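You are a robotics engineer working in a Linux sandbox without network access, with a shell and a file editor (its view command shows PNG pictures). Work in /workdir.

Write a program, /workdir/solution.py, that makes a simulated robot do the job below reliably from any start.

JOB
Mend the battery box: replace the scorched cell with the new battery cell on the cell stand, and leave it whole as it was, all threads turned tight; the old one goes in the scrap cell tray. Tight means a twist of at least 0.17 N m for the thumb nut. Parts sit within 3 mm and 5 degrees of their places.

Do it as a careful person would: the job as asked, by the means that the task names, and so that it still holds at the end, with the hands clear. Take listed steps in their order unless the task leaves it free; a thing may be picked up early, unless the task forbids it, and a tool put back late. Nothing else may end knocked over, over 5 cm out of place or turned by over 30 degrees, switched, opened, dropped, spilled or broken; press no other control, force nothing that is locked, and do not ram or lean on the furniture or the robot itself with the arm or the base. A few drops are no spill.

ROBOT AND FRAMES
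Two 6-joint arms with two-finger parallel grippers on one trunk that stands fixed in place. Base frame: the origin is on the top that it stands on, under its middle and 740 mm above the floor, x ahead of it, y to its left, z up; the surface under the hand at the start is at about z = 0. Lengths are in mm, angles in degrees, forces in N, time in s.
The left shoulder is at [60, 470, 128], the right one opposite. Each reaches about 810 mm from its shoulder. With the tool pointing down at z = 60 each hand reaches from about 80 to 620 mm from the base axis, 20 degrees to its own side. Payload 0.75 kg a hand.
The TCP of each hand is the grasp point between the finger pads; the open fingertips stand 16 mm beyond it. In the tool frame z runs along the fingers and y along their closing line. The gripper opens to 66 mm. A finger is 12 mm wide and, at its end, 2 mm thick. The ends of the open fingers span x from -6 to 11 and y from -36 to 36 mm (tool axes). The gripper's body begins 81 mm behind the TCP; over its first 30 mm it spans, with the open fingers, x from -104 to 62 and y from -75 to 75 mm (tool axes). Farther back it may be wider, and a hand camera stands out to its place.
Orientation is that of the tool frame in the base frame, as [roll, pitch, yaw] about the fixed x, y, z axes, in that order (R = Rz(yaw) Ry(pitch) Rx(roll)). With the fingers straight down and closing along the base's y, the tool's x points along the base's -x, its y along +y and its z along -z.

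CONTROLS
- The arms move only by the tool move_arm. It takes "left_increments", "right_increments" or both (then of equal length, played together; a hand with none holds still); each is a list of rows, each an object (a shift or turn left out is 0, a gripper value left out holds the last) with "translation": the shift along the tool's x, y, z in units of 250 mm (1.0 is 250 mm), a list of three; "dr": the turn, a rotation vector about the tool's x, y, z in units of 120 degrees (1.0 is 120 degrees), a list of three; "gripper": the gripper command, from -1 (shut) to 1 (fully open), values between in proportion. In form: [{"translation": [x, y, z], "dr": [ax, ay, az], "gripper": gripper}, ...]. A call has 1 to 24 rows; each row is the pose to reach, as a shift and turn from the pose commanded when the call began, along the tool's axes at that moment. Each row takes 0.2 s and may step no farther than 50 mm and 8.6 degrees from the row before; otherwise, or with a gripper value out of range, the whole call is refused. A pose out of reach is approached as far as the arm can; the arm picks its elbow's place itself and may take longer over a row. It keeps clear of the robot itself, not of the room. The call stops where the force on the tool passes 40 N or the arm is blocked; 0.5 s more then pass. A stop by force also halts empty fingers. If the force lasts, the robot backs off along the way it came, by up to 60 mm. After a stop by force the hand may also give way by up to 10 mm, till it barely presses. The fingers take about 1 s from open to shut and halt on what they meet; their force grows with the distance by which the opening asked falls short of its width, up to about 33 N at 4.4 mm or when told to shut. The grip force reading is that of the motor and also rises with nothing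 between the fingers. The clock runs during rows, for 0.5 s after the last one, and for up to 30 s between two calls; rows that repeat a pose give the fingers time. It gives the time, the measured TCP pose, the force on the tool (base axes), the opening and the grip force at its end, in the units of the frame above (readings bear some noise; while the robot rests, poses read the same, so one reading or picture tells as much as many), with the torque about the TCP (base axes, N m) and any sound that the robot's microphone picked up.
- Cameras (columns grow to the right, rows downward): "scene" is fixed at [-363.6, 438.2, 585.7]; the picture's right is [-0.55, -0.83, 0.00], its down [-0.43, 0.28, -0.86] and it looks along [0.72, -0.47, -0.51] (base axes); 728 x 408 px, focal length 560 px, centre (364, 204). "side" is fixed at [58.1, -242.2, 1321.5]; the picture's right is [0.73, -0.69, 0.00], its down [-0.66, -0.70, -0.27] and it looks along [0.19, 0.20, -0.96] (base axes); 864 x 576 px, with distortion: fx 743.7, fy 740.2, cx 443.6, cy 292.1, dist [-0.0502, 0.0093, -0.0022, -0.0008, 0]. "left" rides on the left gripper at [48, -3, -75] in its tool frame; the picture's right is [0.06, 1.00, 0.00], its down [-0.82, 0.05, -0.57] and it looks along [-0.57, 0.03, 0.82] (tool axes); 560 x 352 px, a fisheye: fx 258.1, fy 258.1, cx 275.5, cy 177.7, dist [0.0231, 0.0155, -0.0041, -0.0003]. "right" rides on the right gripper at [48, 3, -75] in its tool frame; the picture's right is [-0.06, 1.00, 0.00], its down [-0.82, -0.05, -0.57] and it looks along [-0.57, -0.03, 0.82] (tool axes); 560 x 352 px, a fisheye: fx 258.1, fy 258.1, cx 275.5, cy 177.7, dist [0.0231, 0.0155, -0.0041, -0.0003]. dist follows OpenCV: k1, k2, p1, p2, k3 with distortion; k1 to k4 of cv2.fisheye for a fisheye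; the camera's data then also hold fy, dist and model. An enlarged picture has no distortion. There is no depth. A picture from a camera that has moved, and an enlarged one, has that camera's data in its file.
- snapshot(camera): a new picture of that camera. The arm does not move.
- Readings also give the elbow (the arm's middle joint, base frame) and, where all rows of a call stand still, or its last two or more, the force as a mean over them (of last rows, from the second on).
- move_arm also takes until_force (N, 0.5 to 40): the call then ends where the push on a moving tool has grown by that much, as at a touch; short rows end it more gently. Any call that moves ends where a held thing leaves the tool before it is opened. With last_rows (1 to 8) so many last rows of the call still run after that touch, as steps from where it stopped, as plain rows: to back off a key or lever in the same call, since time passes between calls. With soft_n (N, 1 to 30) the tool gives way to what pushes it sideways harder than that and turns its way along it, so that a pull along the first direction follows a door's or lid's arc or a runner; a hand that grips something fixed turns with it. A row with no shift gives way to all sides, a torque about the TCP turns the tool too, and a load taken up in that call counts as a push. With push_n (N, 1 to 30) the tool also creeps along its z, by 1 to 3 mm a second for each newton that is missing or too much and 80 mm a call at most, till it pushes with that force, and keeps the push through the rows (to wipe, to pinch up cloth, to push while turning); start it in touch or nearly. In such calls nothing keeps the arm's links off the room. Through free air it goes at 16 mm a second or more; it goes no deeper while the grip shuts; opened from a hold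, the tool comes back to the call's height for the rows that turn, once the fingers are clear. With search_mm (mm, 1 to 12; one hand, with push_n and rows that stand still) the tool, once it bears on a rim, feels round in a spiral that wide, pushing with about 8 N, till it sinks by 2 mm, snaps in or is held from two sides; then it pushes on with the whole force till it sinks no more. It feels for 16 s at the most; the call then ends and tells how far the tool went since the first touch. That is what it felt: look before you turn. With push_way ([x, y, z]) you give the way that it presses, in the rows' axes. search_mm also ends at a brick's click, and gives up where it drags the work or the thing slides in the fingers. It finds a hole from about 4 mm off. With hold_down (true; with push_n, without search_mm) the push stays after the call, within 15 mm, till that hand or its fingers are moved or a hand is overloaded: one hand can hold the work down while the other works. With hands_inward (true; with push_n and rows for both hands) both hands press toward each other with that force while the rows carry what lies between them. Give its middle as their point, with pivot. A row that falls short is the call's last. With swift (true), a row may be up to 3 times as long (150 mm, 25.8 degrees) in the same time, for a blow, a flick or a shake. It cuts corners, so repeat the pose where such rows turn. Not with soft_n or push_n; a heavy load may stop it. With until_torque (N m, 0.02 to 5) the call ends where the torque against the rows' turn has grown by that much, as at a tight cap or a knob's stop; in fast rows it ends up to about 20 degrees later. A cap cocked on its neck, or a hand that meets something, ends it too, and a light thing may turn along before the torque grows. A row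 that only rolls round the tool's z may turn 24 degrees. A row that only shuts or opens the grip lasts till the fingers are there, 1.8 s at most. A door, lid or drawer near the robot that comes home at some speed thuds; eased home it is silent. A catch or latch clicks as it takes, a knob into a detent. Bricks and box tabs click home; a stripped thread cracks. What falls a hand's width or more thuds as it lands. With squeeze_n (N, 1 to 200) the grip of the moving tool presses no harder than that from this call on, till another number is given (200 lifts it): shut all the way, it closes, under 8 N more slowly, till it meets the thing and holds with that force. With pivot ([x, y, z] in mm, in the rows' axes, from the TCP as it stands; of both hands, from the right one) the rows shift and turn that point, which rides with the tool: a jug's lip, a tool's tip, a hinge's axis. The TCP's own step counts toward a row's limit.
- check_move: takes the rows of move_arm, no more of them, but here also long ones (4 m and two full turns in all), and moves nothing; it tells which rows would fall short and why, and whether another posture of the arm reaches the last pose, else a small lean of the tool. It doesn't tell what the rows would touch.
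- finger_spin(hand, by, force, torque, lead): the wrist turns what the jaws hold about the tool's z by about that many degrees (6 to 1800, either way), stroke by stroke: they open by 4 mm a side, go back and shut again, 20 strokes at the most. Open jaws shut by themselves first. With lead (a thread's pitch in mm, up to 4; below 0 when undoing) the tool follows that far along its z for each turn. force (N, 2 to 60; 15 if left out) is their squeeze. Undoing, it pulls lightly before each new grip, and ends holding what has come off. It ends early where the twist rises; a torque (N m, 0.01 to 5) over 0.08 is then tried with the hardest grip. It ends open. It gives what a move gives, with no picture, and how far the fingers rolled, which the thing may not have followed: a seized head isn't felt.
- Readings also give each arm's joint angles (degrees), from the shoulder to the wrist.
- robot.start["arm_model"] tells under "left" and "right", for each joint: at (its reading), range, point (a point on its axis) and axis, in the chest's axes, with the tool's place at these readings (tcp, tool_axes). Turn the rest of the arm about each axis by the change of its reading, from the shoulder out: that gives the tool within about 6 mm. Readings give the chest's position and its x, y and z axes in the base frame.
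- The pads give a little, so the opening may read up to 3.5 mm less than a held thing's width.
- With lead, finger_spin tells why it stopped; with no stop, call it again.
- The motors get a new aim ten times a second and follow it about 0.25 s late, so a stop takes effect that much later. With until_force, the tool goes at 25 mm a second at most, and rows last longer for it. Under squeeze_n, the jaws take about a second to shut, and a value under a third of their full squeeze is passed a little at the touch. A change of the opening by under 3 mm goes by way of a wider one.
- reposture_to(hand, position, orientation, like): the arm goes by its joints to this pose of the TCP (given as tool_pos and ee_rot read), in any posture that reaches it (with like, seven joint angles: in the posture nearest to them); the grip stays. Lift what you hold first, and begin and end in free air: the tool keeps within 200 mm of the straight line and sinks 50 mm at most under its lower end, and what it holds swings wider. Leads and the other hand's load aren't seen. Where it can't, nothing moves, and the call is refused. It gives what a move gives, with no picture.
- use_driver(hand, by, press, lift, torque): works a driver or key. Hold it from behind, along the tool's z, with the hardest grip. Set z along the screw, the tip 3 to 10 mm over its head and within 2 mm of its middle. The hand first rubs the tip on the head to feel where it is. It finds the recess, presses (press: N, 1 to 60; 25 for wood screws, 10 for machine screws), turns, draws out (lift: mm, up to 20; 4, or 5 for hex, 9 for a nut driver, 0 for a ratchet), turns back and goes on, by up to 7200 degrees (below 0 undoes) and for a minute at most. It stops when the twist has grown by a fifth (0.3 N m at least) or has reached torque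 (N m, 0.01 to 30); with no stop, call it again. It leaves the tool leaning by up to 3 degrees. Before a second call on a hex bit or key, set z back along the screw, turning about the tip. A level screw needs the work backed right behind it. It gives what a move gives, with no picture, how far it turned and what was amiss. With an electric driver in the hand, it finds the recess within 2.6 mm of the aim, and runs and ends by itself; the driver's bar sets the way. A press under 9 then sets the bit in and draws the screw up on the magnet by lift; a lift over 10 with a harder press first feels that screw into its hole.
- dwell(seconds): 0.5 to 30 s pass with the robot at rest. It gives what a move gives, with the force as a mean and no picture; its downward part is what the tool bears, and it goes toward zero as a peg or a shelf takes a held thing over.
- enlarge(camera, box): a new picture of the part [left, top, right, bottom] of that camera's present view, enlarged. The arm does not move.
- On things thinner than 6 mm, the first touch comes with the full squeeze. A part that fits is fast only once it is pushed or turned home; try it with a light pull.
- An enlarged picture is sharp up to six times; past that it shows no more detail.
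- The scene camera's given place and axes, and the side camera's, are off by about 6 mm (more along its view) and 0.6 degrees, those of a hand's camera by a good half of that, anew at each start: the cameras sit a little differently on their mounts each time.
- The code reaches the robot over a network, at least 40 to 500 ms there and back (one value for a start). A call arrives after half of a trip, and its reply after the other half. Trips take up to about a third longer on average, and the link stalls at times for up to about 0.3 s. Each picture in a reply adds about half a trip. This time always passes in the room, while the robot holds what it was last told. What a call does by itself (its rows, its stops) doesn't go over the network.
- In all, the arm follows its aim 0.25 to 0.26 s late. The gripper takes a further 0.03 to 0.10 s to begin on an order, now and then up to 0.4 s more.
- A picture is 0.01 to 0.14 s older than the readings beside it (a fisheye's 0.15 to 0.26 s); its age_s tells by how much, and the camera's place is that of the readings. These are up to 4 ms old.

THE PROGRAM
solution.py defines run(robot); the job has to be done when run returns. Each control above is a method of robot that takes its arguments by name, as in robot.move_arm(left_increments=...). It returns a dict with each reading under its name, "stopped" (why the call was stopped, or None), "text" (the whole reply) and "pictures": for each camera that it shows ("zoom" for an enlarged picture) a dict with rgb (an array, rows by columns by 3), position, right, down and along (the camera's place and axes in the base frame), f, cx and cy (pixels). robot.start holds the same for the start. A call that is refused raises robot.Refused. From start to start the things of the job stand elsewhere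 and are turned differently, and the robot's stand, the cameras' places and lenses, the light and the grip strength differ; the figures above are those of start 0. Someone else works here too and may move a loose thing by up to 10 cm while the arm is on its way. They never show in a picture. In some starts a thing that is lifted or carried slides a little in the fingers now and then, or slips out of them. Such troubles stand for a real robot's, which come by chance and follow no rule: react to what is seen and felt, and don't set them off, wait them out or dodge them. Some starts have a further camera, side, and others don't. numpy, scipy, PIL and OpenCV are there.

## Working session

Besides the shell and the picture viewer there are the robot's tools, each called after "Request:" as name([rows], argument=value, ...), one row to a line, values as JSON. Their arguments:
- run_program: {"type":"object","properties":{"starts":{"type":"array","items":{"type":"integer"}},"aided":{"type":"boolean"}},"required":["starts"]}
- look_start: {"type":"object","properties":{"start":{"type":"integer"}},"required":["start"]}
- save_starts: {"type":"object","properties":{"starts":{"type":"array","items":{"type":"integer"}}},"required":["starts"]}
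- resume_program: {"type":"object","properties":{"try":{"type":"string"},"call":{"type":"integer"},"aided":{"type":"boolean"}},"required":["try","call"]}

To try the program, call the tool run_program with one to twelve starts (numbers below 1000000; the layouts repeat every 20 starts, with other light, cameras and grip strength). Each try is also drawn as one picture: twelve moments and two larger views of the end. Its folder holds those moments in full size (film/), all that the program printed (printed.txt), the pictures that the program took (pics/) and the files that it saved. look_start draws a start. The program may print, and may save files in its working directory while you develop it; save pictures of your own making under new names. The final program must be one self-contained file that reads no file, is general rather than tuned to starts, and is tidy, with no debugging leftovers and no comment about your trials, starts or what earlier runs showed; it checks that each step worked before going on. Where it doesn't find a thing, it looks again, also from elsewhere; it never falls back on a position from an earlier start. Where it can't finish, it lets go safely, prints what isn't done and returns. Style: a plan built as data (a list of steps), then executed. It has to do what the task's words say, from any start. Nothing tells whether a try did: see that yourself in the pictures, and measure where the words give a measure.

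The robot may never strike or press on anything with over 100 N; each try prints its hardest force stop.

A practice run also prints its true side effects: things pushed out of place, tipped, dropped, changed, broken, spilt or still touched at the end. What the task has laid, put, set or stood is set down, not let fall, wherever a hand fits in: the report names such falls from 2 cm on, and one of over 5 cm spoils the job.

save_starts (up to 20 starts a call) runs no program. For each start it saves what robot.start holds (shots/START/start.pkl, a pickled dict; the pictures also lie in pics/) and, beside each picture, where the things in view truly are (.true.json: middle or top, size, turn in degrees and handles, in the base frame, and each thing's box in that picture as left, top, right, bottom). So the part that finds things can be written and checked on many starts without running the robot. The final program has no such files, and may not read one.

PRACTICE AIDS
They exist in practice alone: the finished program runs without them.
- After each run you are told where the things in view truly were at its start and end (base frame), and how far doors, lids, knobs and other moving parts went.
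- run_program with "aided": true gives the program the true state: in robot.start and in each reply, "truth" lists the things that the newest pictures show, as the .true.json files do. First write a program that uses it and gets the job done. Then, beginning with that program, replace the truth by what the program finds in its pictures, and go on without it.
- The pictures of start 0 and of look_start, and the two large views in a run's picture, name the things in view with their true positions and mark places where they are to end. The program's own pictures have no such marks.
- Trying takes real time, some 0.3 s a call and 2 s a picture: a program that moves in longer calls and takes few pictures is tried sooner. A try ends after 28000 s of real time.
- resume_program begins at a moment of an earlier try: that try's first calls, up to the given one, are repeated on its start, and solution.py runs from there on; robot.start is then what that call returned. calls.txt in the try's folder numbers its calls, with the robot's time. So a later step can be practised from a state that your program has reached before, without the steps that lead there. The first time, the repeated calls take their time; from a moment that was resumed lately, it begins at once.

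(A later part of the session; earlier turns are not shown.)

Request:
run_program(starts=[102,117,204,207,211,216,200,203,209,218,219,201], aided=true)

```text
start 102: the program ran to its end; ended at 1918 s after 1026 calls; force stops 0; side effects: none; picture: runs/024_start102/film.png
truly, at the start (base frame, mm): battery cell middle [178.0, -207.0, 33.0], turned -66.0 degrees; battery hood middle [310.0, 10.0, 63.0], turned -90.0 degrees; thumb nut middle [310.0, 76.0, 109.0], turned -90.0 degrees; thumb nut middle [310.0, -56.0, 109.0], turned -90.0 degrees; scrap cell tray top [290.0, 340.0, 3.0], turned -90.0 degrees; battery box leaflet middle [499.0, -124.0, 133.0], turned -84.0 degrees; cell carrier middle [310.0, 10.0, 60.0], turned -90.0 degrees; scrap cell tray middle [290.0, 340.0, 15.0], turned -90.0 degrees; cell stand middle [250.0, -230.0, 9.0], turned -90.0 degrees; steel weight middle [35.0, 210.0, 10.0], turned -92.0 degrees
truly, at the end (base frame, mm): battery cell middle [310.0, -12.0, 45.0], turned -55.0 degrees; battery hood middle [309.0, 10.0, 63.0], turned -90.0 degrees; thumb nut middle [310.0, 77.0, 109.0], turned -17.0 degrees; thumb nut middle [310.0, -55.0, 109.0], turned 167.0 degrees; scorched cell middle [289.0, 340.0, 37.0], turned -30.0 degrees; scrap cell tray top [290.0, 340.0, 3.0], turned -90.0 degrees; scrap cell tray middle [290.0, 340.0, 15.0], turned -90.0 degrees; cell stand middle [250.0, -230.0, 9.0], turned -90.0 degrees
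Done: the cell is replaced, the box closed and both nuts are tight.
t 1917.3 calls 1026 pics 161

start 117: the program ran to its end; ended at 1661 s after 998 calls; force stops 0; side effects: none; picture: runs/024_start117/film.png
truly, at the start (base frame, mm): battery cell middle [55.0, -125.0, 33.0], turned -149.0 degrees; battery hood middle [210.0, -90.0, 63.0], turned -90.0 degrees; thumb nut middle [210.0, -24.0, 109.0], turned -90.0 degrees; thumb nut middle [210.0, -156.0, 109.0], turned -90.0 degrees; scrap cell tray top [190.0, 240.0, 3.0], turned -90.0 degrees; battery box leaflet middle [409.0, -169.0, 133.0], turned -103.0 degrees; cell stand middle [150.0, -330.0, 9.0], turned -90.0 degrees; cell carrier middle [210.0, -90.0, 60.0], turned -90.0 degrees; scrap cell tray middle [190.0, 240.0, 15.0], turned -90.0 degrees
truly, at the end (base frame, mm): battery cell middle [211.0, -112.0, 45.0], turned -149.0 degrees; battery hood middle [210.0, -89.0, 63.0], turned -90.0 degrees; thumb nut middle [210.0, -24.0, 109.0], turned -20.0 degrees; thumb nut middle [210.0, -156.0, 109.0], turned -74.0 degrees; scorched cell middle [189.0, 241.0, 37.0], turned -90.0 degrees; scrap cell tray top [190.0, 240.0, 3.0], turned -90.0 degrees; cell stand middle [150.0, -330.0, 9.0], turned -90.0 degrees; battery box leaflet middle [409.0, -169.0, 133.0], turned -103.0 degrees; scrap cell tray middle [190.0, 240.0, 15.0], turned -90.0 degrees
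Done: the cell is replaced, the box closed and both nuts are tight.
t 1660.9 calls 998 pics 156

start 204: the program ran to its end; ended at 1176 s after 817 calls; force stops 0; side effects: bb foot tipped; bb foot was pushed out of place; picture: runs/024_start204/film.png
truly, at the start (base frame, mm): battery cell middle [227.0, -236.0, 33.0], turned -121.0 degrees; battery hood middle [160.0, -90.0, 63.0], turned -90.0 degrees; thumb nut middle [160.0, -24.0, 109.0], turned -90.0 degrees; thumb nut middle [160.0, -156.0, 109.0], turned -90.0 degrees; scrap cell tray top [140.0, 240.0, 3.0], turned -90.0 degrees; battery box leaflet middle [382.0, -170.0, 133.0], turned -91.0 degrees; cell carrier middle [160.0, -90.0, 60.0], turned -90.0 degrees; cell stand middle [100.0, -330.0, 9.0], turned -90.0 degrees; scrap cell tray middle [140.0, 240.0, 15.0], turned -90.0 degrees
truly, at the end (base frame, mm): battery cell middle [206.0, -44.0, 21.0], turned -93.0 degrees; battery cell middle [206.0, -66.0, 21.0], turned -93.0 degrees; battery cell middle [206.0, -90.0, 21.0], turned -93.0 degrees; battery cell middle [206.0, -113.0, 21.0], turned 39.0 degrees; battery cell middle [206.0, -135.0, 21.0], turned -93.0 degrees; cell spacer middle [235.0, -90.0, 15.0], turned -90.0 degrees; contact bar middle [245.0, -89.0, 13.0], turned -90.0 degrees; protection board middle [254.0, -89.0, 12.0], turned -90.0 degrees; battery hood middle [-11.0, -160.0, 39.0], turned -90.0 degrees; thumb nut middle [51.0, -174.0, 8.0], turned 76.0 degrees; thumb nut middle [92.0, -234.0, 8.0], turned 16.0 degrees; scorched cell middle [140.0, 240.0, 37.0], turned -70.0 degrees; scrap cell tray top [140.0, 240.0, 3.0], turned -90.0 degrees; cell stand middle [100.0, -330.0, 9.0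], turned -90.0 degrees; battery box leaflet middle [382.0, -170.0, 133.0], turned -91.0 degrees; scrap cell tray middle [140.0, 240.0, 15.0], turned -90.0 degrees
put back the hood: the hood is not seen between the fingers
put back the hood: the hood is not seen between the fingers
put back the hood: the hood is not seen between the fingers
put back the hood: the hood is not seen between the fingers
put back the hood: the hood does not go in
put back the hood: the hood is not seen between the fingers
Not done: put back the hood; put on the right thumb nut; screw down the right thumb nut; put on the left thumb nut; screw down the left thumb nut; tighten the left thumb nut; tighten the right thumb nut
t 1175.6 calls 817 pics 144

start 207: the program ran to its end; ended at 1785 s after 977 calls; force stops 0; side effects: none; picture: runs/024_start207/film.png
truly, at the start (base frame, mm): battery cell middle [53.0, -131.0, 33.0], turned 78.0 degrees; battery hood middle [160.0, -90.0, 63.0], turned -90.0 degrees; thumb nut middle [160.0, -24.0, 109.0], turned -90.0 degrees; thumb nut middle [160.0, -156.0, 109.0], turned -90.0 degrees; scrap cell tray top [140.0, 240.0, 3.0], turned -90.0 degrees; battery box leaflet middle [360.0, -179.0, 133.0], turned -74.0 degrees; cell carrier middle [160.0, -90.0, 60.0], turned -90.0 degrees; scrap cell tray middle [140.0, 240.0, 15.0], turned -90.0 degrees; cell stand middle [100.0, -330.0, 9.0], turned -90.0 degrees
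truly, at the end (base frame, mm): battery cell middle [160.0, -113.0, 45.0], turned 83.0 degrees; battery hood middle [160.0, -90.0, 63.0], turned -90.0 degrees; thumb nut middle [161.0, -24.0, 109.0], turned -18.0 degrees; thumb nut middle [160.0, -156.0, 109.0], turned -18.0 degrees; scorched cell middle [139.0, 238.0, 37.0], turned -71.0 degrees; scrap cell tray top [140.0, 240.0, 3.0], turned -90.0 degrees; battery box leaflet middle [360.0, -179.0, 133.0], turned -74.0 degrees; cell stand middle [100.0, -330.0, 9.0], turned -90.0 degrees; scrap cell tray middle [140.0, 240.0, 15.0], turned -90.0 degrees
Done: the cell is replaced, the box closed and both nuts are tight.
t 1785.2 calls 977 pics 154

start 211: the program ran to its end; ended at 977 s after 626 calls; force stops 0; side effects: none; picture: runs/024_start211/film.png
truly, at the start (base frame, mm): battery cell middle [78.0, -137.0, 33.0], turned -86.0 degrees; battery hood middle [210.0, -90.0, 63.0], turned -90.0 degrees; thumb nut middle [210.0, -24.0, 109.0], turned -90.0 degrees; thumb nut middle [210.0, -156.0, 109.0], turned -90.0 degrees; scrap cell tray top [190.0, 240.0, 3.0], turned -90.0 degrees; battery box leaflet middle [395.0, -146.0, 133.0], turned -85.0 degrees; cell carrier middle [210.0, -90.0, 60.0], turned -90.0 degrees; scrap cell tray middle [190.0, 240.0, 15.0], turned -90.0 degrees; cell stand middle [150.0, -330.0, 9.0], turned -90.0 degrees; steel weight middle [-65.0, 110.0, 10.0], turned -92.0 degrees
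truly, at the end (base frame, mm): battery cell middle [210.0, -44.0, 45.0], turned -90.0 degrees; battery cell middle [210.0, -67.0, 45.0], turned -90.0 degrees; battery cell middle [210.0, -90.0, 45.0], turned -90.0 degrees; battery cell middle [210.0, -113.0, 45.0], turned -85.0 degrees; battery cell middle [210.0, -136.0, 45.0], turned -90.0 degrees; cell spacer middle [210.0, -90.0, 74.0], turned -90.0 degrees; contact bar middle [209.0, -445.0, 4.0], turned -92.0 degrees; protection board middle [85.0, -256.0, 5.0], turned -90.0 degrees; battery hood middle [-45.0, -226.0, 39.0], turned -90.0 degrees; thumb nut middle [135.0, -227.0, 8.0], turned 13.0 degrees; thumb nut middle [235.0, -259.0, 8.0], turned -125.0 degrees; scorched cell middle [190.0, 240.0, 37.0], turned -89.0 degrees; scrap cell tray top [190.0, 240.0, 3.0], turned -90.0 degrees; cell stand middle [150.0, -330.0, 9.0], turned -90.0 degrees; scrap cell tray middle [190.0, 240.0, 15.0], turned -90.0 degrees; battery box leaflet middle [395.0, -146.0, 133.0], turned -85.0 degrees
put back the contact bar: the bar is not seen where it should be
put back the contact bar: no hand reaches the bar
put back the contact bar: no hand reaches the bar
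put back the contact bar: no hand reaches the bar
put back the contact bar: no hand reaches the bar
put back the contact bar: no hand reaches the bar
Not done: put back the contact bar; put back the board; put back the hood; put on the right thumb nut; screw down the right thumb nut; put on the left thumb nut; screw down the left thumb nut; tighten the left thumb nut; tighten the right thumb nut
t 977.0 calls 626 pics 108

start 216: the program ran to its end; ended at 1858 s after 1021 calls; force stops 0; side effects: none; picture: runs/024_start216/film.png
truly, at the start (base frame, mm): battery cell middle [57.0, -166.0, 33.0], turned 122.0 degrees; battery hood middle [210.0, -90.0, 63.0], turned -90.0 degrees; thumb nut middle [210.0, -24.0, 109.0], turned -90.0 degrees; thumb nut middle [210.0, -156.0, 109.0], turned -90.0 degrees; scrap cell tray top [190.0, 240.0, 3.0], turned -90.0 degrees; cell carrier middle [210.0, -90.0, 60.0], turned -90.0 degrees; battery box leaflet middle [430.0, -155.0, 133.0], turned -107.0 degrees; scrap cell tray middle [190.0, 240.0, 15.0], turned -90.0 degrees; cell stand middle [150.0, -330.0, 9.0], turned -90.0 degrees; steel weight middle [-65.0, 110.0, 10.0], turned -92.0 degrees
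truly, at the end (base frame, mm): battery cell middle [211.0, -112.0, 45.0], turned 123.0 degrees; battery hood middle [210.0, -89.0, 63.0], turned -90.0 degrees; thumb nut middle [211.0, -24.0, 109.0], turned -17.0 degrees; thumb nut middle [210.0, -156.0, 109.0], turned -23.0 degrees; scorched cell middle [190.0, 239.0, 37.0], turned -63.0 degrees; scrap cell tray top [190.0, 240.0, 3.0], turned -90.0 degrees; cell stand middle [150.0, -330.0, 9.0], turned -90.0 degrees; scrap cell tray middle [190.0, 240.0, 15.0], turned -90.0 degrees; battery box leaflet middle [430.0, -155.0, 133.0], turned -107.0 degrees
Done: the cell is replaced, the box closed and both nuts are tight.
t 1858.2 calls 1021 pics 158

start 200: the program ran to its end; ended at 1780 s after 1023 calls; force stops 0; side effects: none; picture: runs/024_start200/film.png
truly, at the start (base frame, mm): battery cell middle [142.0, -82.0, 33.0], turned 170.0 degrees; battery hood middle [310.0, -40.0, 63.0], turned -90.0 degrees; thumb nut middle [310.0, 26.0, 109.0], turned -90.0 degrees; thumb nut middle [310.0, -106.0, 109.0], turned -90.0 degrees; scrap cell tray top [290.0, 290.0, 3.0], turned -90.0 degrees; cell carrier middle [310.0, -40.0, 60.0], turned -90.0 degrees; battery box leaflet middle [546.0, -71.0, 133.0], turned -71.0 degrees; cell stand middle [250.0, -280.0, 9.0], turned -90.0 degrees; scrap cell tray middle [290.0, 290.0, 15.0], turned -90.0 degrees; steel weight middle [35.0, 160.0, 10.0], turned -92.0 degrees
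truly, at the end (base frame, mm): battery cell middle [310.0, -63.0, 45.0], turned -177.0 degrees; battery hood middle [309.0, -40.0, 63.0], turned -91.0 degrees; thumb nut middle [311.0, 26.0, 109.0], turned -14.0 degrees; thumb nut middle [309.0, -106.0, 109.0], turned 62.0 degrees; scorched cell middle [290.0, 290.0, 37.0], turned -110.0 degrees; scrap cell tray top [290.0, 290.0, 3.0], turned -90.0 degrees; scrap cell tray middle [290.0, 290.0, 15.0], turned -90.0 degrees; cell stand middle [250.0, -280.0, 9.0], turned -90.0 degrees
put on the right thumb nut: the right nut does not sit in its place
put on the left thumb nut: the carrier is not seen in its nest
put on the left thumb nut: the carrier is not seen in its nest
Done: the cell is replaced, the box closed and both nuts are tight.
t 1780.1 calls 1023 pics 168

start 203: the program ran to its end; ended at 1460 s after 968 calls; force stops 0; side effects: none; picture: runs/024_start203/film.png
truly, at the start (base frame, mm): battery cell middle [268.0, -173.0, 33.0], turned 84.0 degrees; battery hood middle [210.0, -40.0, 63.0], turned -90.0 degrees; thumb nut middle [210.0, 26.0, 109.0], turned -90.0 degrees; thumb nut middle [210.0, -106.0, 109.0], turned -90.0 degrees; scrap cell tray top [190.0, 290.0, 3.0], turned -90.0 degrees; battery box leaflet middle [447.0, 42.0, 133.0], turned -73.0 degrees; cell carrier middle [210.0, -40.0, 60.0], turned -90.0 degrees; scrap cell tray middle [190.0, 290.0, 15.0], turned -90.0 degrees; cell stand middle [150.0, -280.0, 9.0], turned -90.0 degrees
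truly, at the end (base frame, mm): battery cell middle [211.0, -62.0, 45.0], turned 122.0 degrees; battery hood middle [210.0, -39.0, 63.0], turned -90.0 degrees; thumb nut middle [211.0, 26.0, 109.0], turned -4.0 degrees; thumb nut middle [209.0, -106.0, 109.0], turned 3.0 degrees; scorched cell middle [189.0, 289.0, 37.0], turned -130.0 degrees; scrap cell tray top [190.0, 290.0, 3.0], turned -90.0 degrees; scrap cell tray middle [190.0, 290.0, 15.0], turned -90.0 degrees; cell stand middle [150.0, -280.0, 9.0], turned -90.0 degrees
Done: the cell is replaced, the box closed and both nuts are tight.
t 1459.5 calls 968 pics 153

start 209: the program ran to its end; ended at 2034 s after 1115 calls; force stops 0; side effects: none; picture: runs/024_start209/film.png
truly, at the start (base frame, mm): battery cell middle [335.0, -53.0, 33.0], turned 150.0 degrees; battery hood middle [210.0, -90.0, 63.0], turned -90.0 degrees; thumb nut middle [210.0, -24.0, 109.0], turned -90.0 degrees; thumb nut middle [210.0, -156.0, 109.0], turned -90.0 degrees; scrap cell tray top [190.0, 240.0, 3.0], turned -90.0 degrees; battery box leaflet middle [506.0, -58.0, 133.0], turned -96.0 degrees; cell carrier middle [210.0, -90.0, 60.0], turned -90.0 degrees; cell stand middle [150.0, -330.0, 9.0], turned -90.0 degrees; scrap cell tray middle [190.0, 240.0, 15.0], turned -90.0 degrees
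truly, at the end (base frame, mm): battery cell middle [210.0, -113.0, 45.0], turned 170.0 degrees; battery hood middle [210.0, -90.0, 63.0], turned -91.0 degrees; thumb nut middle [211.0, -24.0, 109.0], turned 56.0 degrees; thumb nut middle [210.0, -156.0, 109.0], turned -19.0 degrees; scorched cell middle [189.0, 238.0, 37.0], turned -50.0 degrees; scrap cell tray top [190.0, 240.0, 3.0], turned -90.0 degrees; cell stand middle [150.0, -330.0, 9.0], turned -90.0 degrees; scrap cell tray middle [190.0, 240.0, 15.0], turned -90.0 degrees
put back the contact bar: the bar does not go in
put back the contact bar: the bar does not go in
Done: the cell is replaced, the box closed and both nuts are tight.
t 2033.8 calls 1115 pics 178

start 218: the program ran to its end; ended at 1574 s after 952 calls; force stops 0; side effects: none; picture: runs/024_start218/film.png
truly, at the start (base frame, mm): battery cell middle [180.0, -148.0, 33.0], turned 8.0 degrees; battery hood middle [210.0, 10.0, 63.0], turned -90.0 degrees; thumb nut middle [210.0, 76.0, 109.0], turned -90.0 degrees; thumb nut middle [210.0, -56.0, 109.0], turned -90.0 degrees; scrap cell tray top [309.0, 50.0, 3.0], turned -94.0 degrees; battery box leaflet middle [501.0, 65.0, 133.0], turned -85.0 degrees; scrap cell tray middle [309.0, 50.0, 15.0], turned -94.0 degrees; cell carrier middle [210.0, 10.0, 60.0], turned -90.0 degrees; cell stand middle [150.0, -230.0, 9.0], turned -90.0 degrees
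truly, at the end (base frame, mm): battery cell middle [210.0, -13.0, 45.0], turned 27.0 degrees; battery hood middle [210.0, 10.0, 63.0], turned -90.0 degrees; thumb nut middle [210.0, 76.0, 109.0], turned -31.0 degrees; thumb nut middle [210.0, -56.0, 109.0], turned 3.0 degrees; scorched cell middle [309.0, 50.0, 37.0], turned -54.0 degrees; scrap cell tray top [309.0, 50.0, 3.0], turned -94.0 degrees; cell stand middle [150.0, -230.0, 9.0], turned -90.0 degrees
put back the board: the board is not seen where it should be
Done: the cell is replaced, the box closed and both nuts are tight.
t 1573.8 calls 952 pics 152

start 219: the program ran to its end; ended at 1789 s after 983 calls; force stops 0; side effects: none; picture: runs/024_start219/film.png
truly, at the start (base frame, mm): battery cell middle [180.0, -323.0, 33.0], turned 27.0 degrees; battery hood middle [310.0, -90.0, 63.0], turned -90.0 degrees; thumb nut middle [310.0, -24.0, 109.0], turned -90.0 degrees; thumb nut middle [310.0, -156.0, 109.0], turned -90.0 degrees; scrap cell tray top [290.0, 240.0, 3.0], turned -90.0 degrees; cell carrier middle [310.0, -90.0, 60.0], turned -90.0 degrees; battery box leaflet middle [590.0, 22.0, 133.0], turned -82.0 degrees; cell stand middle [250.0, -330.0, 9.0], turned -90.0 degrees; scrap cell tray middle [290.0, 240.0, 15.0], turned -90.0 degrees; steel weight middle [35.0, 110.0, 10.0], turned -92.0 degrees
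truly, at the end (base frame, mm): battery cell middle [310.0, -112.0, 45.0], turned 62.0 degrees; battery hood middle [311.0, -89.0, 63.0], turned -90.0 degrees; thumb nut middle [311.0, -24.0, 109.0], turned -20.0 degrees; thumb nut middle [310.0, -156.0, 109.0], turned -21.0 degrees; scorched cell middle [290.0, 239.0, 37.0], turned -89.0 degrees; scrap cell tray top [290.0, 240.0, 3.0], turned -90.0 degrees; cell stand middle [250.0, -330.0, 9.0], turned -90.0 degrees; scrap cell tray middle [290.0, 240.0, 15.0], turned -90.0 degrees
Done: the cell is replaced, the box closed and both nuts are tight.
t 1788.5 calls 983 pics 155

start 201: the program ran to its end; ended at 2196 s after 929 calls; force stops 0; side effects: none; picture: runs/024_start201/film.png
truly, at the start (base frame, mm): battery cell middle [180.0, -131.0, 33.0], turned -143.0 degrees; battery hood middle [260.0, -40.0, 63.0], turned -90.0 degrees; thumb nut middle [260.0, 26.0, 109.0], turned -90.0 degrees; thumb nut middle [260.0, -106.0, 109.0], turned -90.0 degrees; scrap cell tray top [240.0, 290.0, 3.0], turned -90.0 degrees; battery box leaflet middle [496.0, 84.0, 133.0], turned -86.0 degrees; cell carrier middle [260.0, -40.0, 60.0], turned -90.0 degrees; scrap cell tray middle [240.0, 290.0, 15.0], turned -90.0 degrees; cell stand middle [200.0, -280.0, 9.0], turned -90.0 degrees; steel weight middle [-15.0, 160.0, 10.0], turned -92.0 degrees
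truly, at the end (base frame, mm): battery cell middle [180.0, -131.0, 33.0], turned -143.0 degrees; battery hood middle [259.0, -41.0, 75.0], turned -90.0 degrees; thumb nut middle [247.0, 133.0, 8.0], turned 151.0 degrees; thumb nut middle [244.0, -209.0, 8.0], turned -125.0 degrees; scrap cell tray top [240.0, 290.0, 3.0], turned -90.0 degrees; scrap cell tray middle [240.0, 290.0, 15.0], turned -90.0 degrees; cell stand middle [200.0, -280.0, 9.0], turned -90.0 degrees
take off the hood: the hood has slipped out of the fingers
take off the hood: the hood is nowhere to be seen
take off the hood: the hood is nowhere to be seen
take off the hood: the hood is nowhere to be seen
take off the hood: the hood is nowhere to be seen
take off the hood: the hood is nowhere to be seen
Not done: take off the hood; take off the board; take off the contact bar; take off the spacer; tell which cell is scorched; put the scorched cell in the scrap tray; put in the new cell; put back the spacer; put back the contact bar; put back the board; put back the hood; put on the right thumb nut; screw down the right thumb nut; put on the left thumb nut; screw down the left thumb nut; tighten the left thumb nut; tighten the right thumb nut
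t 2196.2 calls 929 pics 233
```

```bash
cd /workdir/dev && cat lg.sh; grep -n "==" ../runs/024_start204/log.txt | tail -6; W=200 ./lg.sh 24 204 680 790 | grep -v " mv .* err .*F.*xx" | head -90
```

```text
#!/bin/bash
# lg.sh RUN START from to [grep]
f=$(ls -d /workdir/runs/$(printf %03d $1)_start$2)/log.txt
sed -n "/$3/,/$4/p" $f | grep -E "${5:-.}" | sed -E 's/ +/ /g; s/\[ /[/g; s/ \]/]/g; s/\. / /g; s/\.\]/]/g; s/-0([] ])/0\1/g; s/^ [0-9.]+ //' | cut -c1-${W:-185}
520: 907.2 c591 == put back the contact bar cpu 72
567: 972.4 c644 == put back the board cpu 75
618:1037.2 c699 == put back the hood cpu 81
723:1142.9 c797 == set down what is held cpu 96
738:1162.1 c812 == open the hands cpu 98
739:1165.2 c814 == take the hands clear cpu 98
1018.2 c680 mv r [162.5 -85.5 120.2] h89 err [-0.3 0.7 1.4] F3.8 o20.7 T
1019.4 c681 mv r [162.5 -85.5 115.2] h89 err [0 0.8 4.1] F11.9 o20.7 T
1020.4 c683 p116 r nest fixed ok 1.00 n165 [0.3 -0.1 0.6 0 -0.1 0] at [162.7 -88.3 0] tilt 0.0 
1020.4 c683 p116 r board hand ok 0.76/0.74 n550 [-0.3 -0.4 0.6 -0.3 0.1 -0.4] at [162.5 -87.6 98.5] tilt 0.1 in [3.1 0.1 20.5] TRUE [160 -90 104] tilt 0 yaw -90.0 d [-0.2 0.7 -0.5]
1022.7 c684 mv r [162.7 -85.4 128] h90 err [-0.1 -0.9 -1.9] F-6.3 o20.7 
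1023.5 c685 mv r [162.7 -85.4 124.5] h90 err [-0.2 0 1.5] F3.4 o20.7 
1024.5 c686 mv r [162.7 -85.4 121.5] h90 err [-0.2 0.1 1] F3.8 o20.7 
1024.5 c686 > press right
1025.6 c687 mv r [162.7 -85.4 117.5] h90 err [0.2 -0.2 -0.7] F2.3 o20.7 T
1026.6 c688 mv r [162.7 -85.4 112.5] h90 err [0.2 0.2 1.8] F1.8 o20.7 T
1027.8 c689 mv r [162.7 -85.4 106.5] h90 err [-0.2 -0.3 2.3] F6.1 o20.7 T
1028.7 c690 mv r [162.7 -85.4 103.5] h90 err [-0.1 -0.1 4.5] F8.7 o20.7 T
1029.8 c692 p117 r nest fixed ok 1.00 n163 [0 0 0.3 0 0 0] at [162.7 -88.3 0] tilt 0.0 
1029.8 c692 p117 r board hand ok 0.78/0.79 n558 [0.3 0.1 0.1 -0.1 -0.4 0.2] at [163 -88.2 87.5] tilt 0.5 in [3 -0.1 20.3] TRUE [160 -91 93] tilt 1 yaw -90.0 d [0.3 1.1 -0.5]
1029.8 c692 > let_go right
1034.1 c695 mv r [162.1 -86.1 135.7] h90 err [-0.1 -0.7 -0.1] F-4.9 o41.8 
1034.1 c695 > sits board
1034.9 c696 mv r [161.9 -86.7 142.3] h90 err [0.1 0.2 0.1] F-5.3 o41.8 
1036.1 c697 mv r [162.8 -108.4 144] h90 err [0.5 0.7 1.9] F1.6 o41.8 
1037.2 c699 p118 r nest fixed ok 1.00 n303 [0.2 -0.2 0.3 0 -0.1 0] at [162.7 -88.3 0] tilt 0.0 
1037.2 c699 p118 r board box ok 0.77/0.77 n644 [0.3 -0.8 -0.2 -0.1 -0.1 0.1] at [163.2 -89.2 87.9] tilt 0.2 TRUE [160 -91 93] tilt 0 yaw -90.0 d [0.5 0.1 -0.1]
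1037.2 c699 == put back the hood cpu 81
1037.2 c699 > straddle right hood
1040.8 c700 mv r [-19.1 -218.3 123] h90 err [0.1 0.4 0.6] F1.2 o59.9 top 142 
1041.8 c702 p119 r hood table ok 0.14/0.54 n390 [20.6 0.7 -0.2 0.1 0.4 -0.1] at [1.4 -197.7 -0.1] tilt 0.4 TRUE [2 -152 39] tilt 0 yaw -90.0 d [-3 -47.4 -0.6]
1045.6 c703 mv r [2 -194.2 112.9] h90 err [2.1 0 -3] F-2.2 o59.9 
1047.4 c704 mv r [2 -194.2 89.9] h90 err [0.7 0.7 1.1] F4.1 o59.9 
1048.5 c705 mv r [2 -194.2 83.9] h90 err [-1.3 0.8 0.7] F2.8 o59.9 
1049.5 c706 mv r [2 -194.2 79.4] h90 err [0.1 0.2 0.9] F4.9 o59.9 
1053.8 c712 p120 r hood table ok 0.58/0.58 n166 [0 0.6 0 0 0 0] at [1.4 -197.1 -0.1] tilt 0.4 TRUE [2 -152 39] tilt 0 yaw -90.0 d [-2.9 -46.9 -0.6]
1053.8 c712 > take_hold right hood
1057.2 c714 mv r [2.6 -194.5 96.3] h90 err [0.7 -2.3 -0.1] F-7.9 o39.2 
1058.2 c716 p121 r hood hand FAIL 0.50/0.50 n144 [0 0.1 0 -0.1 -0.1 0.2] at [3.1 -199.4 20.2] tilt 0.4 in [2.4 0 76.3] TRUE [3 -154 59] tilt 0 yaw -90.0 d [-2.4 -47.1 -0.3]
1059.9 c718 p122 r hood hand FAIL 0.36/0.38 n128 [0 -0.3 -0.1 0 -0.1 0.3] at [3 -198.7 20.6] tilt 0.4 in [2.4 0 76.3] TRUE [3 -153 59] tilt 0 yaw -90.0 d [-2.4 -47.5 0.1]
1059.9 c718 > insert right hood
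1059.9 c718 > sight_rods right hood
1061.8 c719 mv r [3.2 -196.1 106.6] h90 err [0.3 -0.9 -0.3] F-6.9 o39.2 
1065.4 c720 mv r [92.4 -120 206.1] h90 err [-0.3 -0.4 -2.7] F-5.0 o41.4 top 206 
1066.4 c722 p123 r hood hand FAIL 0.41/0.42 n147 [0 0.7 2.7 0.4 0.7 0.9] at [92.2 -123.4 127.3] tilt 0.4 in [2.4 0 76.3] TRUE [82 -91 153] tilt 22 yaw -85.0 d [7.7 -33.9 12.8]
1068.2 c724 p124 r hood hand FAIL 0.34/0.39 n131 [-0.1 13.1 -3.5 11.5 0.4 -0.5] at [92.4 -123.2 127.6] tilt 0.3 in [2.4 0 76.3] TRUE [82 -91 153] tilt 22 yaw -85.0 d [7.9 -33.7 13.1]
1068.2 c724 TROUBLE the hood is not seen between the fingers
1068.2 c724 > insert right hood
1068.2 c724 > sight_rods right hood
1069.5 c725 mv r [92.4 -120 206.1] h90 err [0.5 0.4 0.6] F-5.4 o41.4 
1070.6 c727 p125 r hood hand FAIL 0.44/0.46 n150 [-0.4 3.9 2.7 2 1 0.9] at [93.2 -121.8 132] tilt 0.4 in [2.4 0 76.3] TRUE [83 -90 158] tilt 21 yaw -86.0 d [7.5 -33.7 12.5]
1072.5 c729 p126 r hood hand FAIL 0.41/0.41 n129 [0 4.4 1.3 2.7 0.8 0.9] at [93.1 -121.7 132.4] tilt 0.5 in [2.4 0 76.3] TRUE [83 -89 158] tilt 21 yaw -86.0 d [7.5 -34.8 12.9]
1072.5 c729 TROUBLE the hood is not seen between the fingers
1072.5 c729 > insert right hood
1072.5 c729 > sight_rods right hood
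1073.8 c730 mv r [92.4 -120 206.5] h90 err [0.2 0 1.3] F3.4 o41.4 
1074.9 c732 p127 r hood hand FAIL 0.45/0.44 n150 [0.2 4.1 3.2 3 0.7 0.7] at [92.9 -122.8 131.2] tilt 0.1 in [2.4 0 76.3] TRUE [83 -91 156] tilt 22 yaw -85.0 d [7.2 -33.6 13.7]
1076.7 c734 p128 r hood hand FAIL 0.35/0.40 n131 [-0.3 11.5 -2.9 8.7 0.5 -0.1] at [92.8 -123.2 130.7] tilt 0.1 in [2.4 0 76.3] TRUE [82 -91 156] tilt 22 yaw -85.0 d [8.1 -33.9 13.2]
1076.7 c734 TROUBLE the hood is not seen between the fingers
1076.7 c734 > insert right hood
1076.7 c734 > sight_rods right hood
1078.1 c735 mv r [92.4 -120 206.1] h90 err [0.1 0.2 0.4] F2.4 o41.4 
1079.1 c737 p129 r hood hand ok 0.52/0.40 n149 [0.3 4.2 3.1 3.2 0.9 0.7] at [92.9 -118.2 133] tilt 3.4 in [-1.9 -0.3 73.4] TRUE [82 -90 155] tilt 22 yaw -85.0 d [8.8 -32.1 16.5]
1081.0 c739 p130 r nest fixed ok 0.93 n15 [-0.6 0.2 -0.1 0 0.1 0] at [162.7 -88.3 0] tilt 0.0 
1081.0 c739 p130 r carrier box ok 0.84 n32 [0.1 0.4 0 0 0 -0.1] at [163.1 -88.2 0] tilt 0.0 TRUE [160 -90 60] tilt 0 yaw -90.0 d [0.4 0.1 -0.5]
1083.6 c740 mv r [161.5 -85.7 203.4] h89 err [-4.7 0.9 -0.8] F-4.9 o41.4 
1085.8 c741 mv r [161.5 -85.7 131.3] h89 err [7.8 0 1.7] F2.6 o39.2 
1087.1 c742 mv r [161.5 -85.7 125.3] h89 err [-1.1 0.8 0.1] F0.8 o39.2 
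1088.2 c744 p131 r nest fixed ok 0.76/0.76 n46 [-2.3 0 0 0 0.3 0.1] at [162.7 -88.3 0] tilt 0.0 
1088.2 c744 p131 r hood hand FAIL 0.15/0.50 n144 [0.4 8 9 3.9 -0.4 0.6] at [164.5 -87.5 52] tilt 0.7 in [-1.9 -0.3 73.4] TRUE [158 -45 88] tilt 4 yaw -89.0 d [3.4 -44.3 2.4]
1090.0 c746 p132 r nest fixed ok 0.79/0.79 n39 [-0.3 0 0 0 0 0] at [162.7 -88.3 0] tilt 0.0 
1090.0 c746 p132 r hood hand ok 0.16/0.55 n120 [1 -2 -1.8 -1.3 -1.9 1.5] at [165.6 -89.3 50] tilt 2.7 in [-0.2 -1.1 75.5] TRUE [158 -45 88] tilt 4 yaw -89.0 d [3.4 -45.2 0.4]
1091.7 c747 mv r [162.9 -85.7 121.4] h87 err [-1 0.8 2.7] F2.3 o39.2 
1092.8 c748 mv r [162.9 -85.7 117.9] h87 err [-0.6 1.3 6.1] F16.0 o39.2 
1094.2 c749 mv r [162.9 -85.7 114.9] h87 err [-0.4 1.7 9.4] F21.1 o39.2 
1094.2 c749 > press right
1095.8 c750 mv r [162.9 -85.7 110.9] h87 err [0.3 2.5 12.9] F25.8 o39.2 T
1096.8 c752 p133 r nest fixed FAIL 0.00/0.00 n0 [0 0 0 0 0 0] at [162.7 -88.3 0] tilt 0.0 
1096.8 c752 p133 r hood hand ok 0.54/0.56 n143 [0 -1.2 -0.4 -1.2 0.1 0.2] at [163.9 -84.5 48.1] tilt 0.6 in [0.9 -1.2 75.8] TRUE [160 -42 87] tilt 1 yaw -91.0 d [1.1 -44.6 -0.5]
1098.9 c753 mv r [162.9 -86.1 132.8] h87 err [0 -1.2 -7.1] F-4.1 o39.2 
1099.9 c754 mv r [162.9 -86.1 129.3] h87 err [-0.2 -1.8 -3.1] F-5.6 o39.2 
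1100.6 c755 mv r [162.9 -86.1 126.3] h87 err [0.1 -0.5 -1.4] F0.8 o39.2 
1100.6 c755 > press right
1101.4 c756 mv r [162.9 -86.1 122.3] h87 err [0.2 0.8 1.7] F8.1 o39.2 T
1102.5 c758 p134 r nest fixed FAIL 0.00/0.00 n0 [0 0 0 0 0 0] at [162.7 -88.3 0] tilt 0.0 
1102.5 c758 p134 r hood hand ok 0.52/0.55 n145 [0 0.5 -0.2 0.4 0.1 -0.1] at [163.4 -86.6 48.1] tilt 0.7 in [0.5 -1.1 75.9] TRUE [160 -44 87] tilt 1 yaw -91.0 d [0.8 -44.7 -0.4]
1104.6 c759 mv r [162.8 -87.2 133] h87 err [-1.2 -1.8 -5.1] F-5.8 o39.2 
1105.3 c760 mv r [162.8 -87.2 129.5] h87 err [-0.1 -1.2 -0.4] F-3.6 o39.2 
1106.1 c761 mv r [162.8 -87.2 126.5] h87 err [-1.1 0.4 0] F4.0 o39.2 
1106.1 c761 > press right
1107.1 c762 mv r [162.8 -87.2 122.5] h87 err [0.7 1.8 1.7] F5.1 o39.2 T
1108.2 c763 mv r [162.8 -87.2 117.5] h87 err [0.5 2.1 6.3] F15.5 o39.2 T
1109.3 c765 p135 r nest fixed FAIL 0.00/0.00 n0 [0 0 0 0 0 0] at [162.7 -88.3 0] tilt 0.0 
1109.3 c765 p135 r hood hand ok 0.54/0.54 n143 [0 -0.2 0.1 -0.2 0 -0.2] at [164 -86.7 48.1] tilt 0.4 in [0.6 -1.1 75.9] TRUE [161 -44 87] tilt 2 yaw -91.0 d [0.2 -44.7 -0.4]
1111.4 c766 mv r [162.8 -84.7 133] h87 err [0.4 -1.2 -2.5] F-5.1 o39.2 
1112.2 c767 mv r [162.8 -84.7 129.5] h87 err [-0.5 0.7 1.8] F0.5 o39.2 
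```

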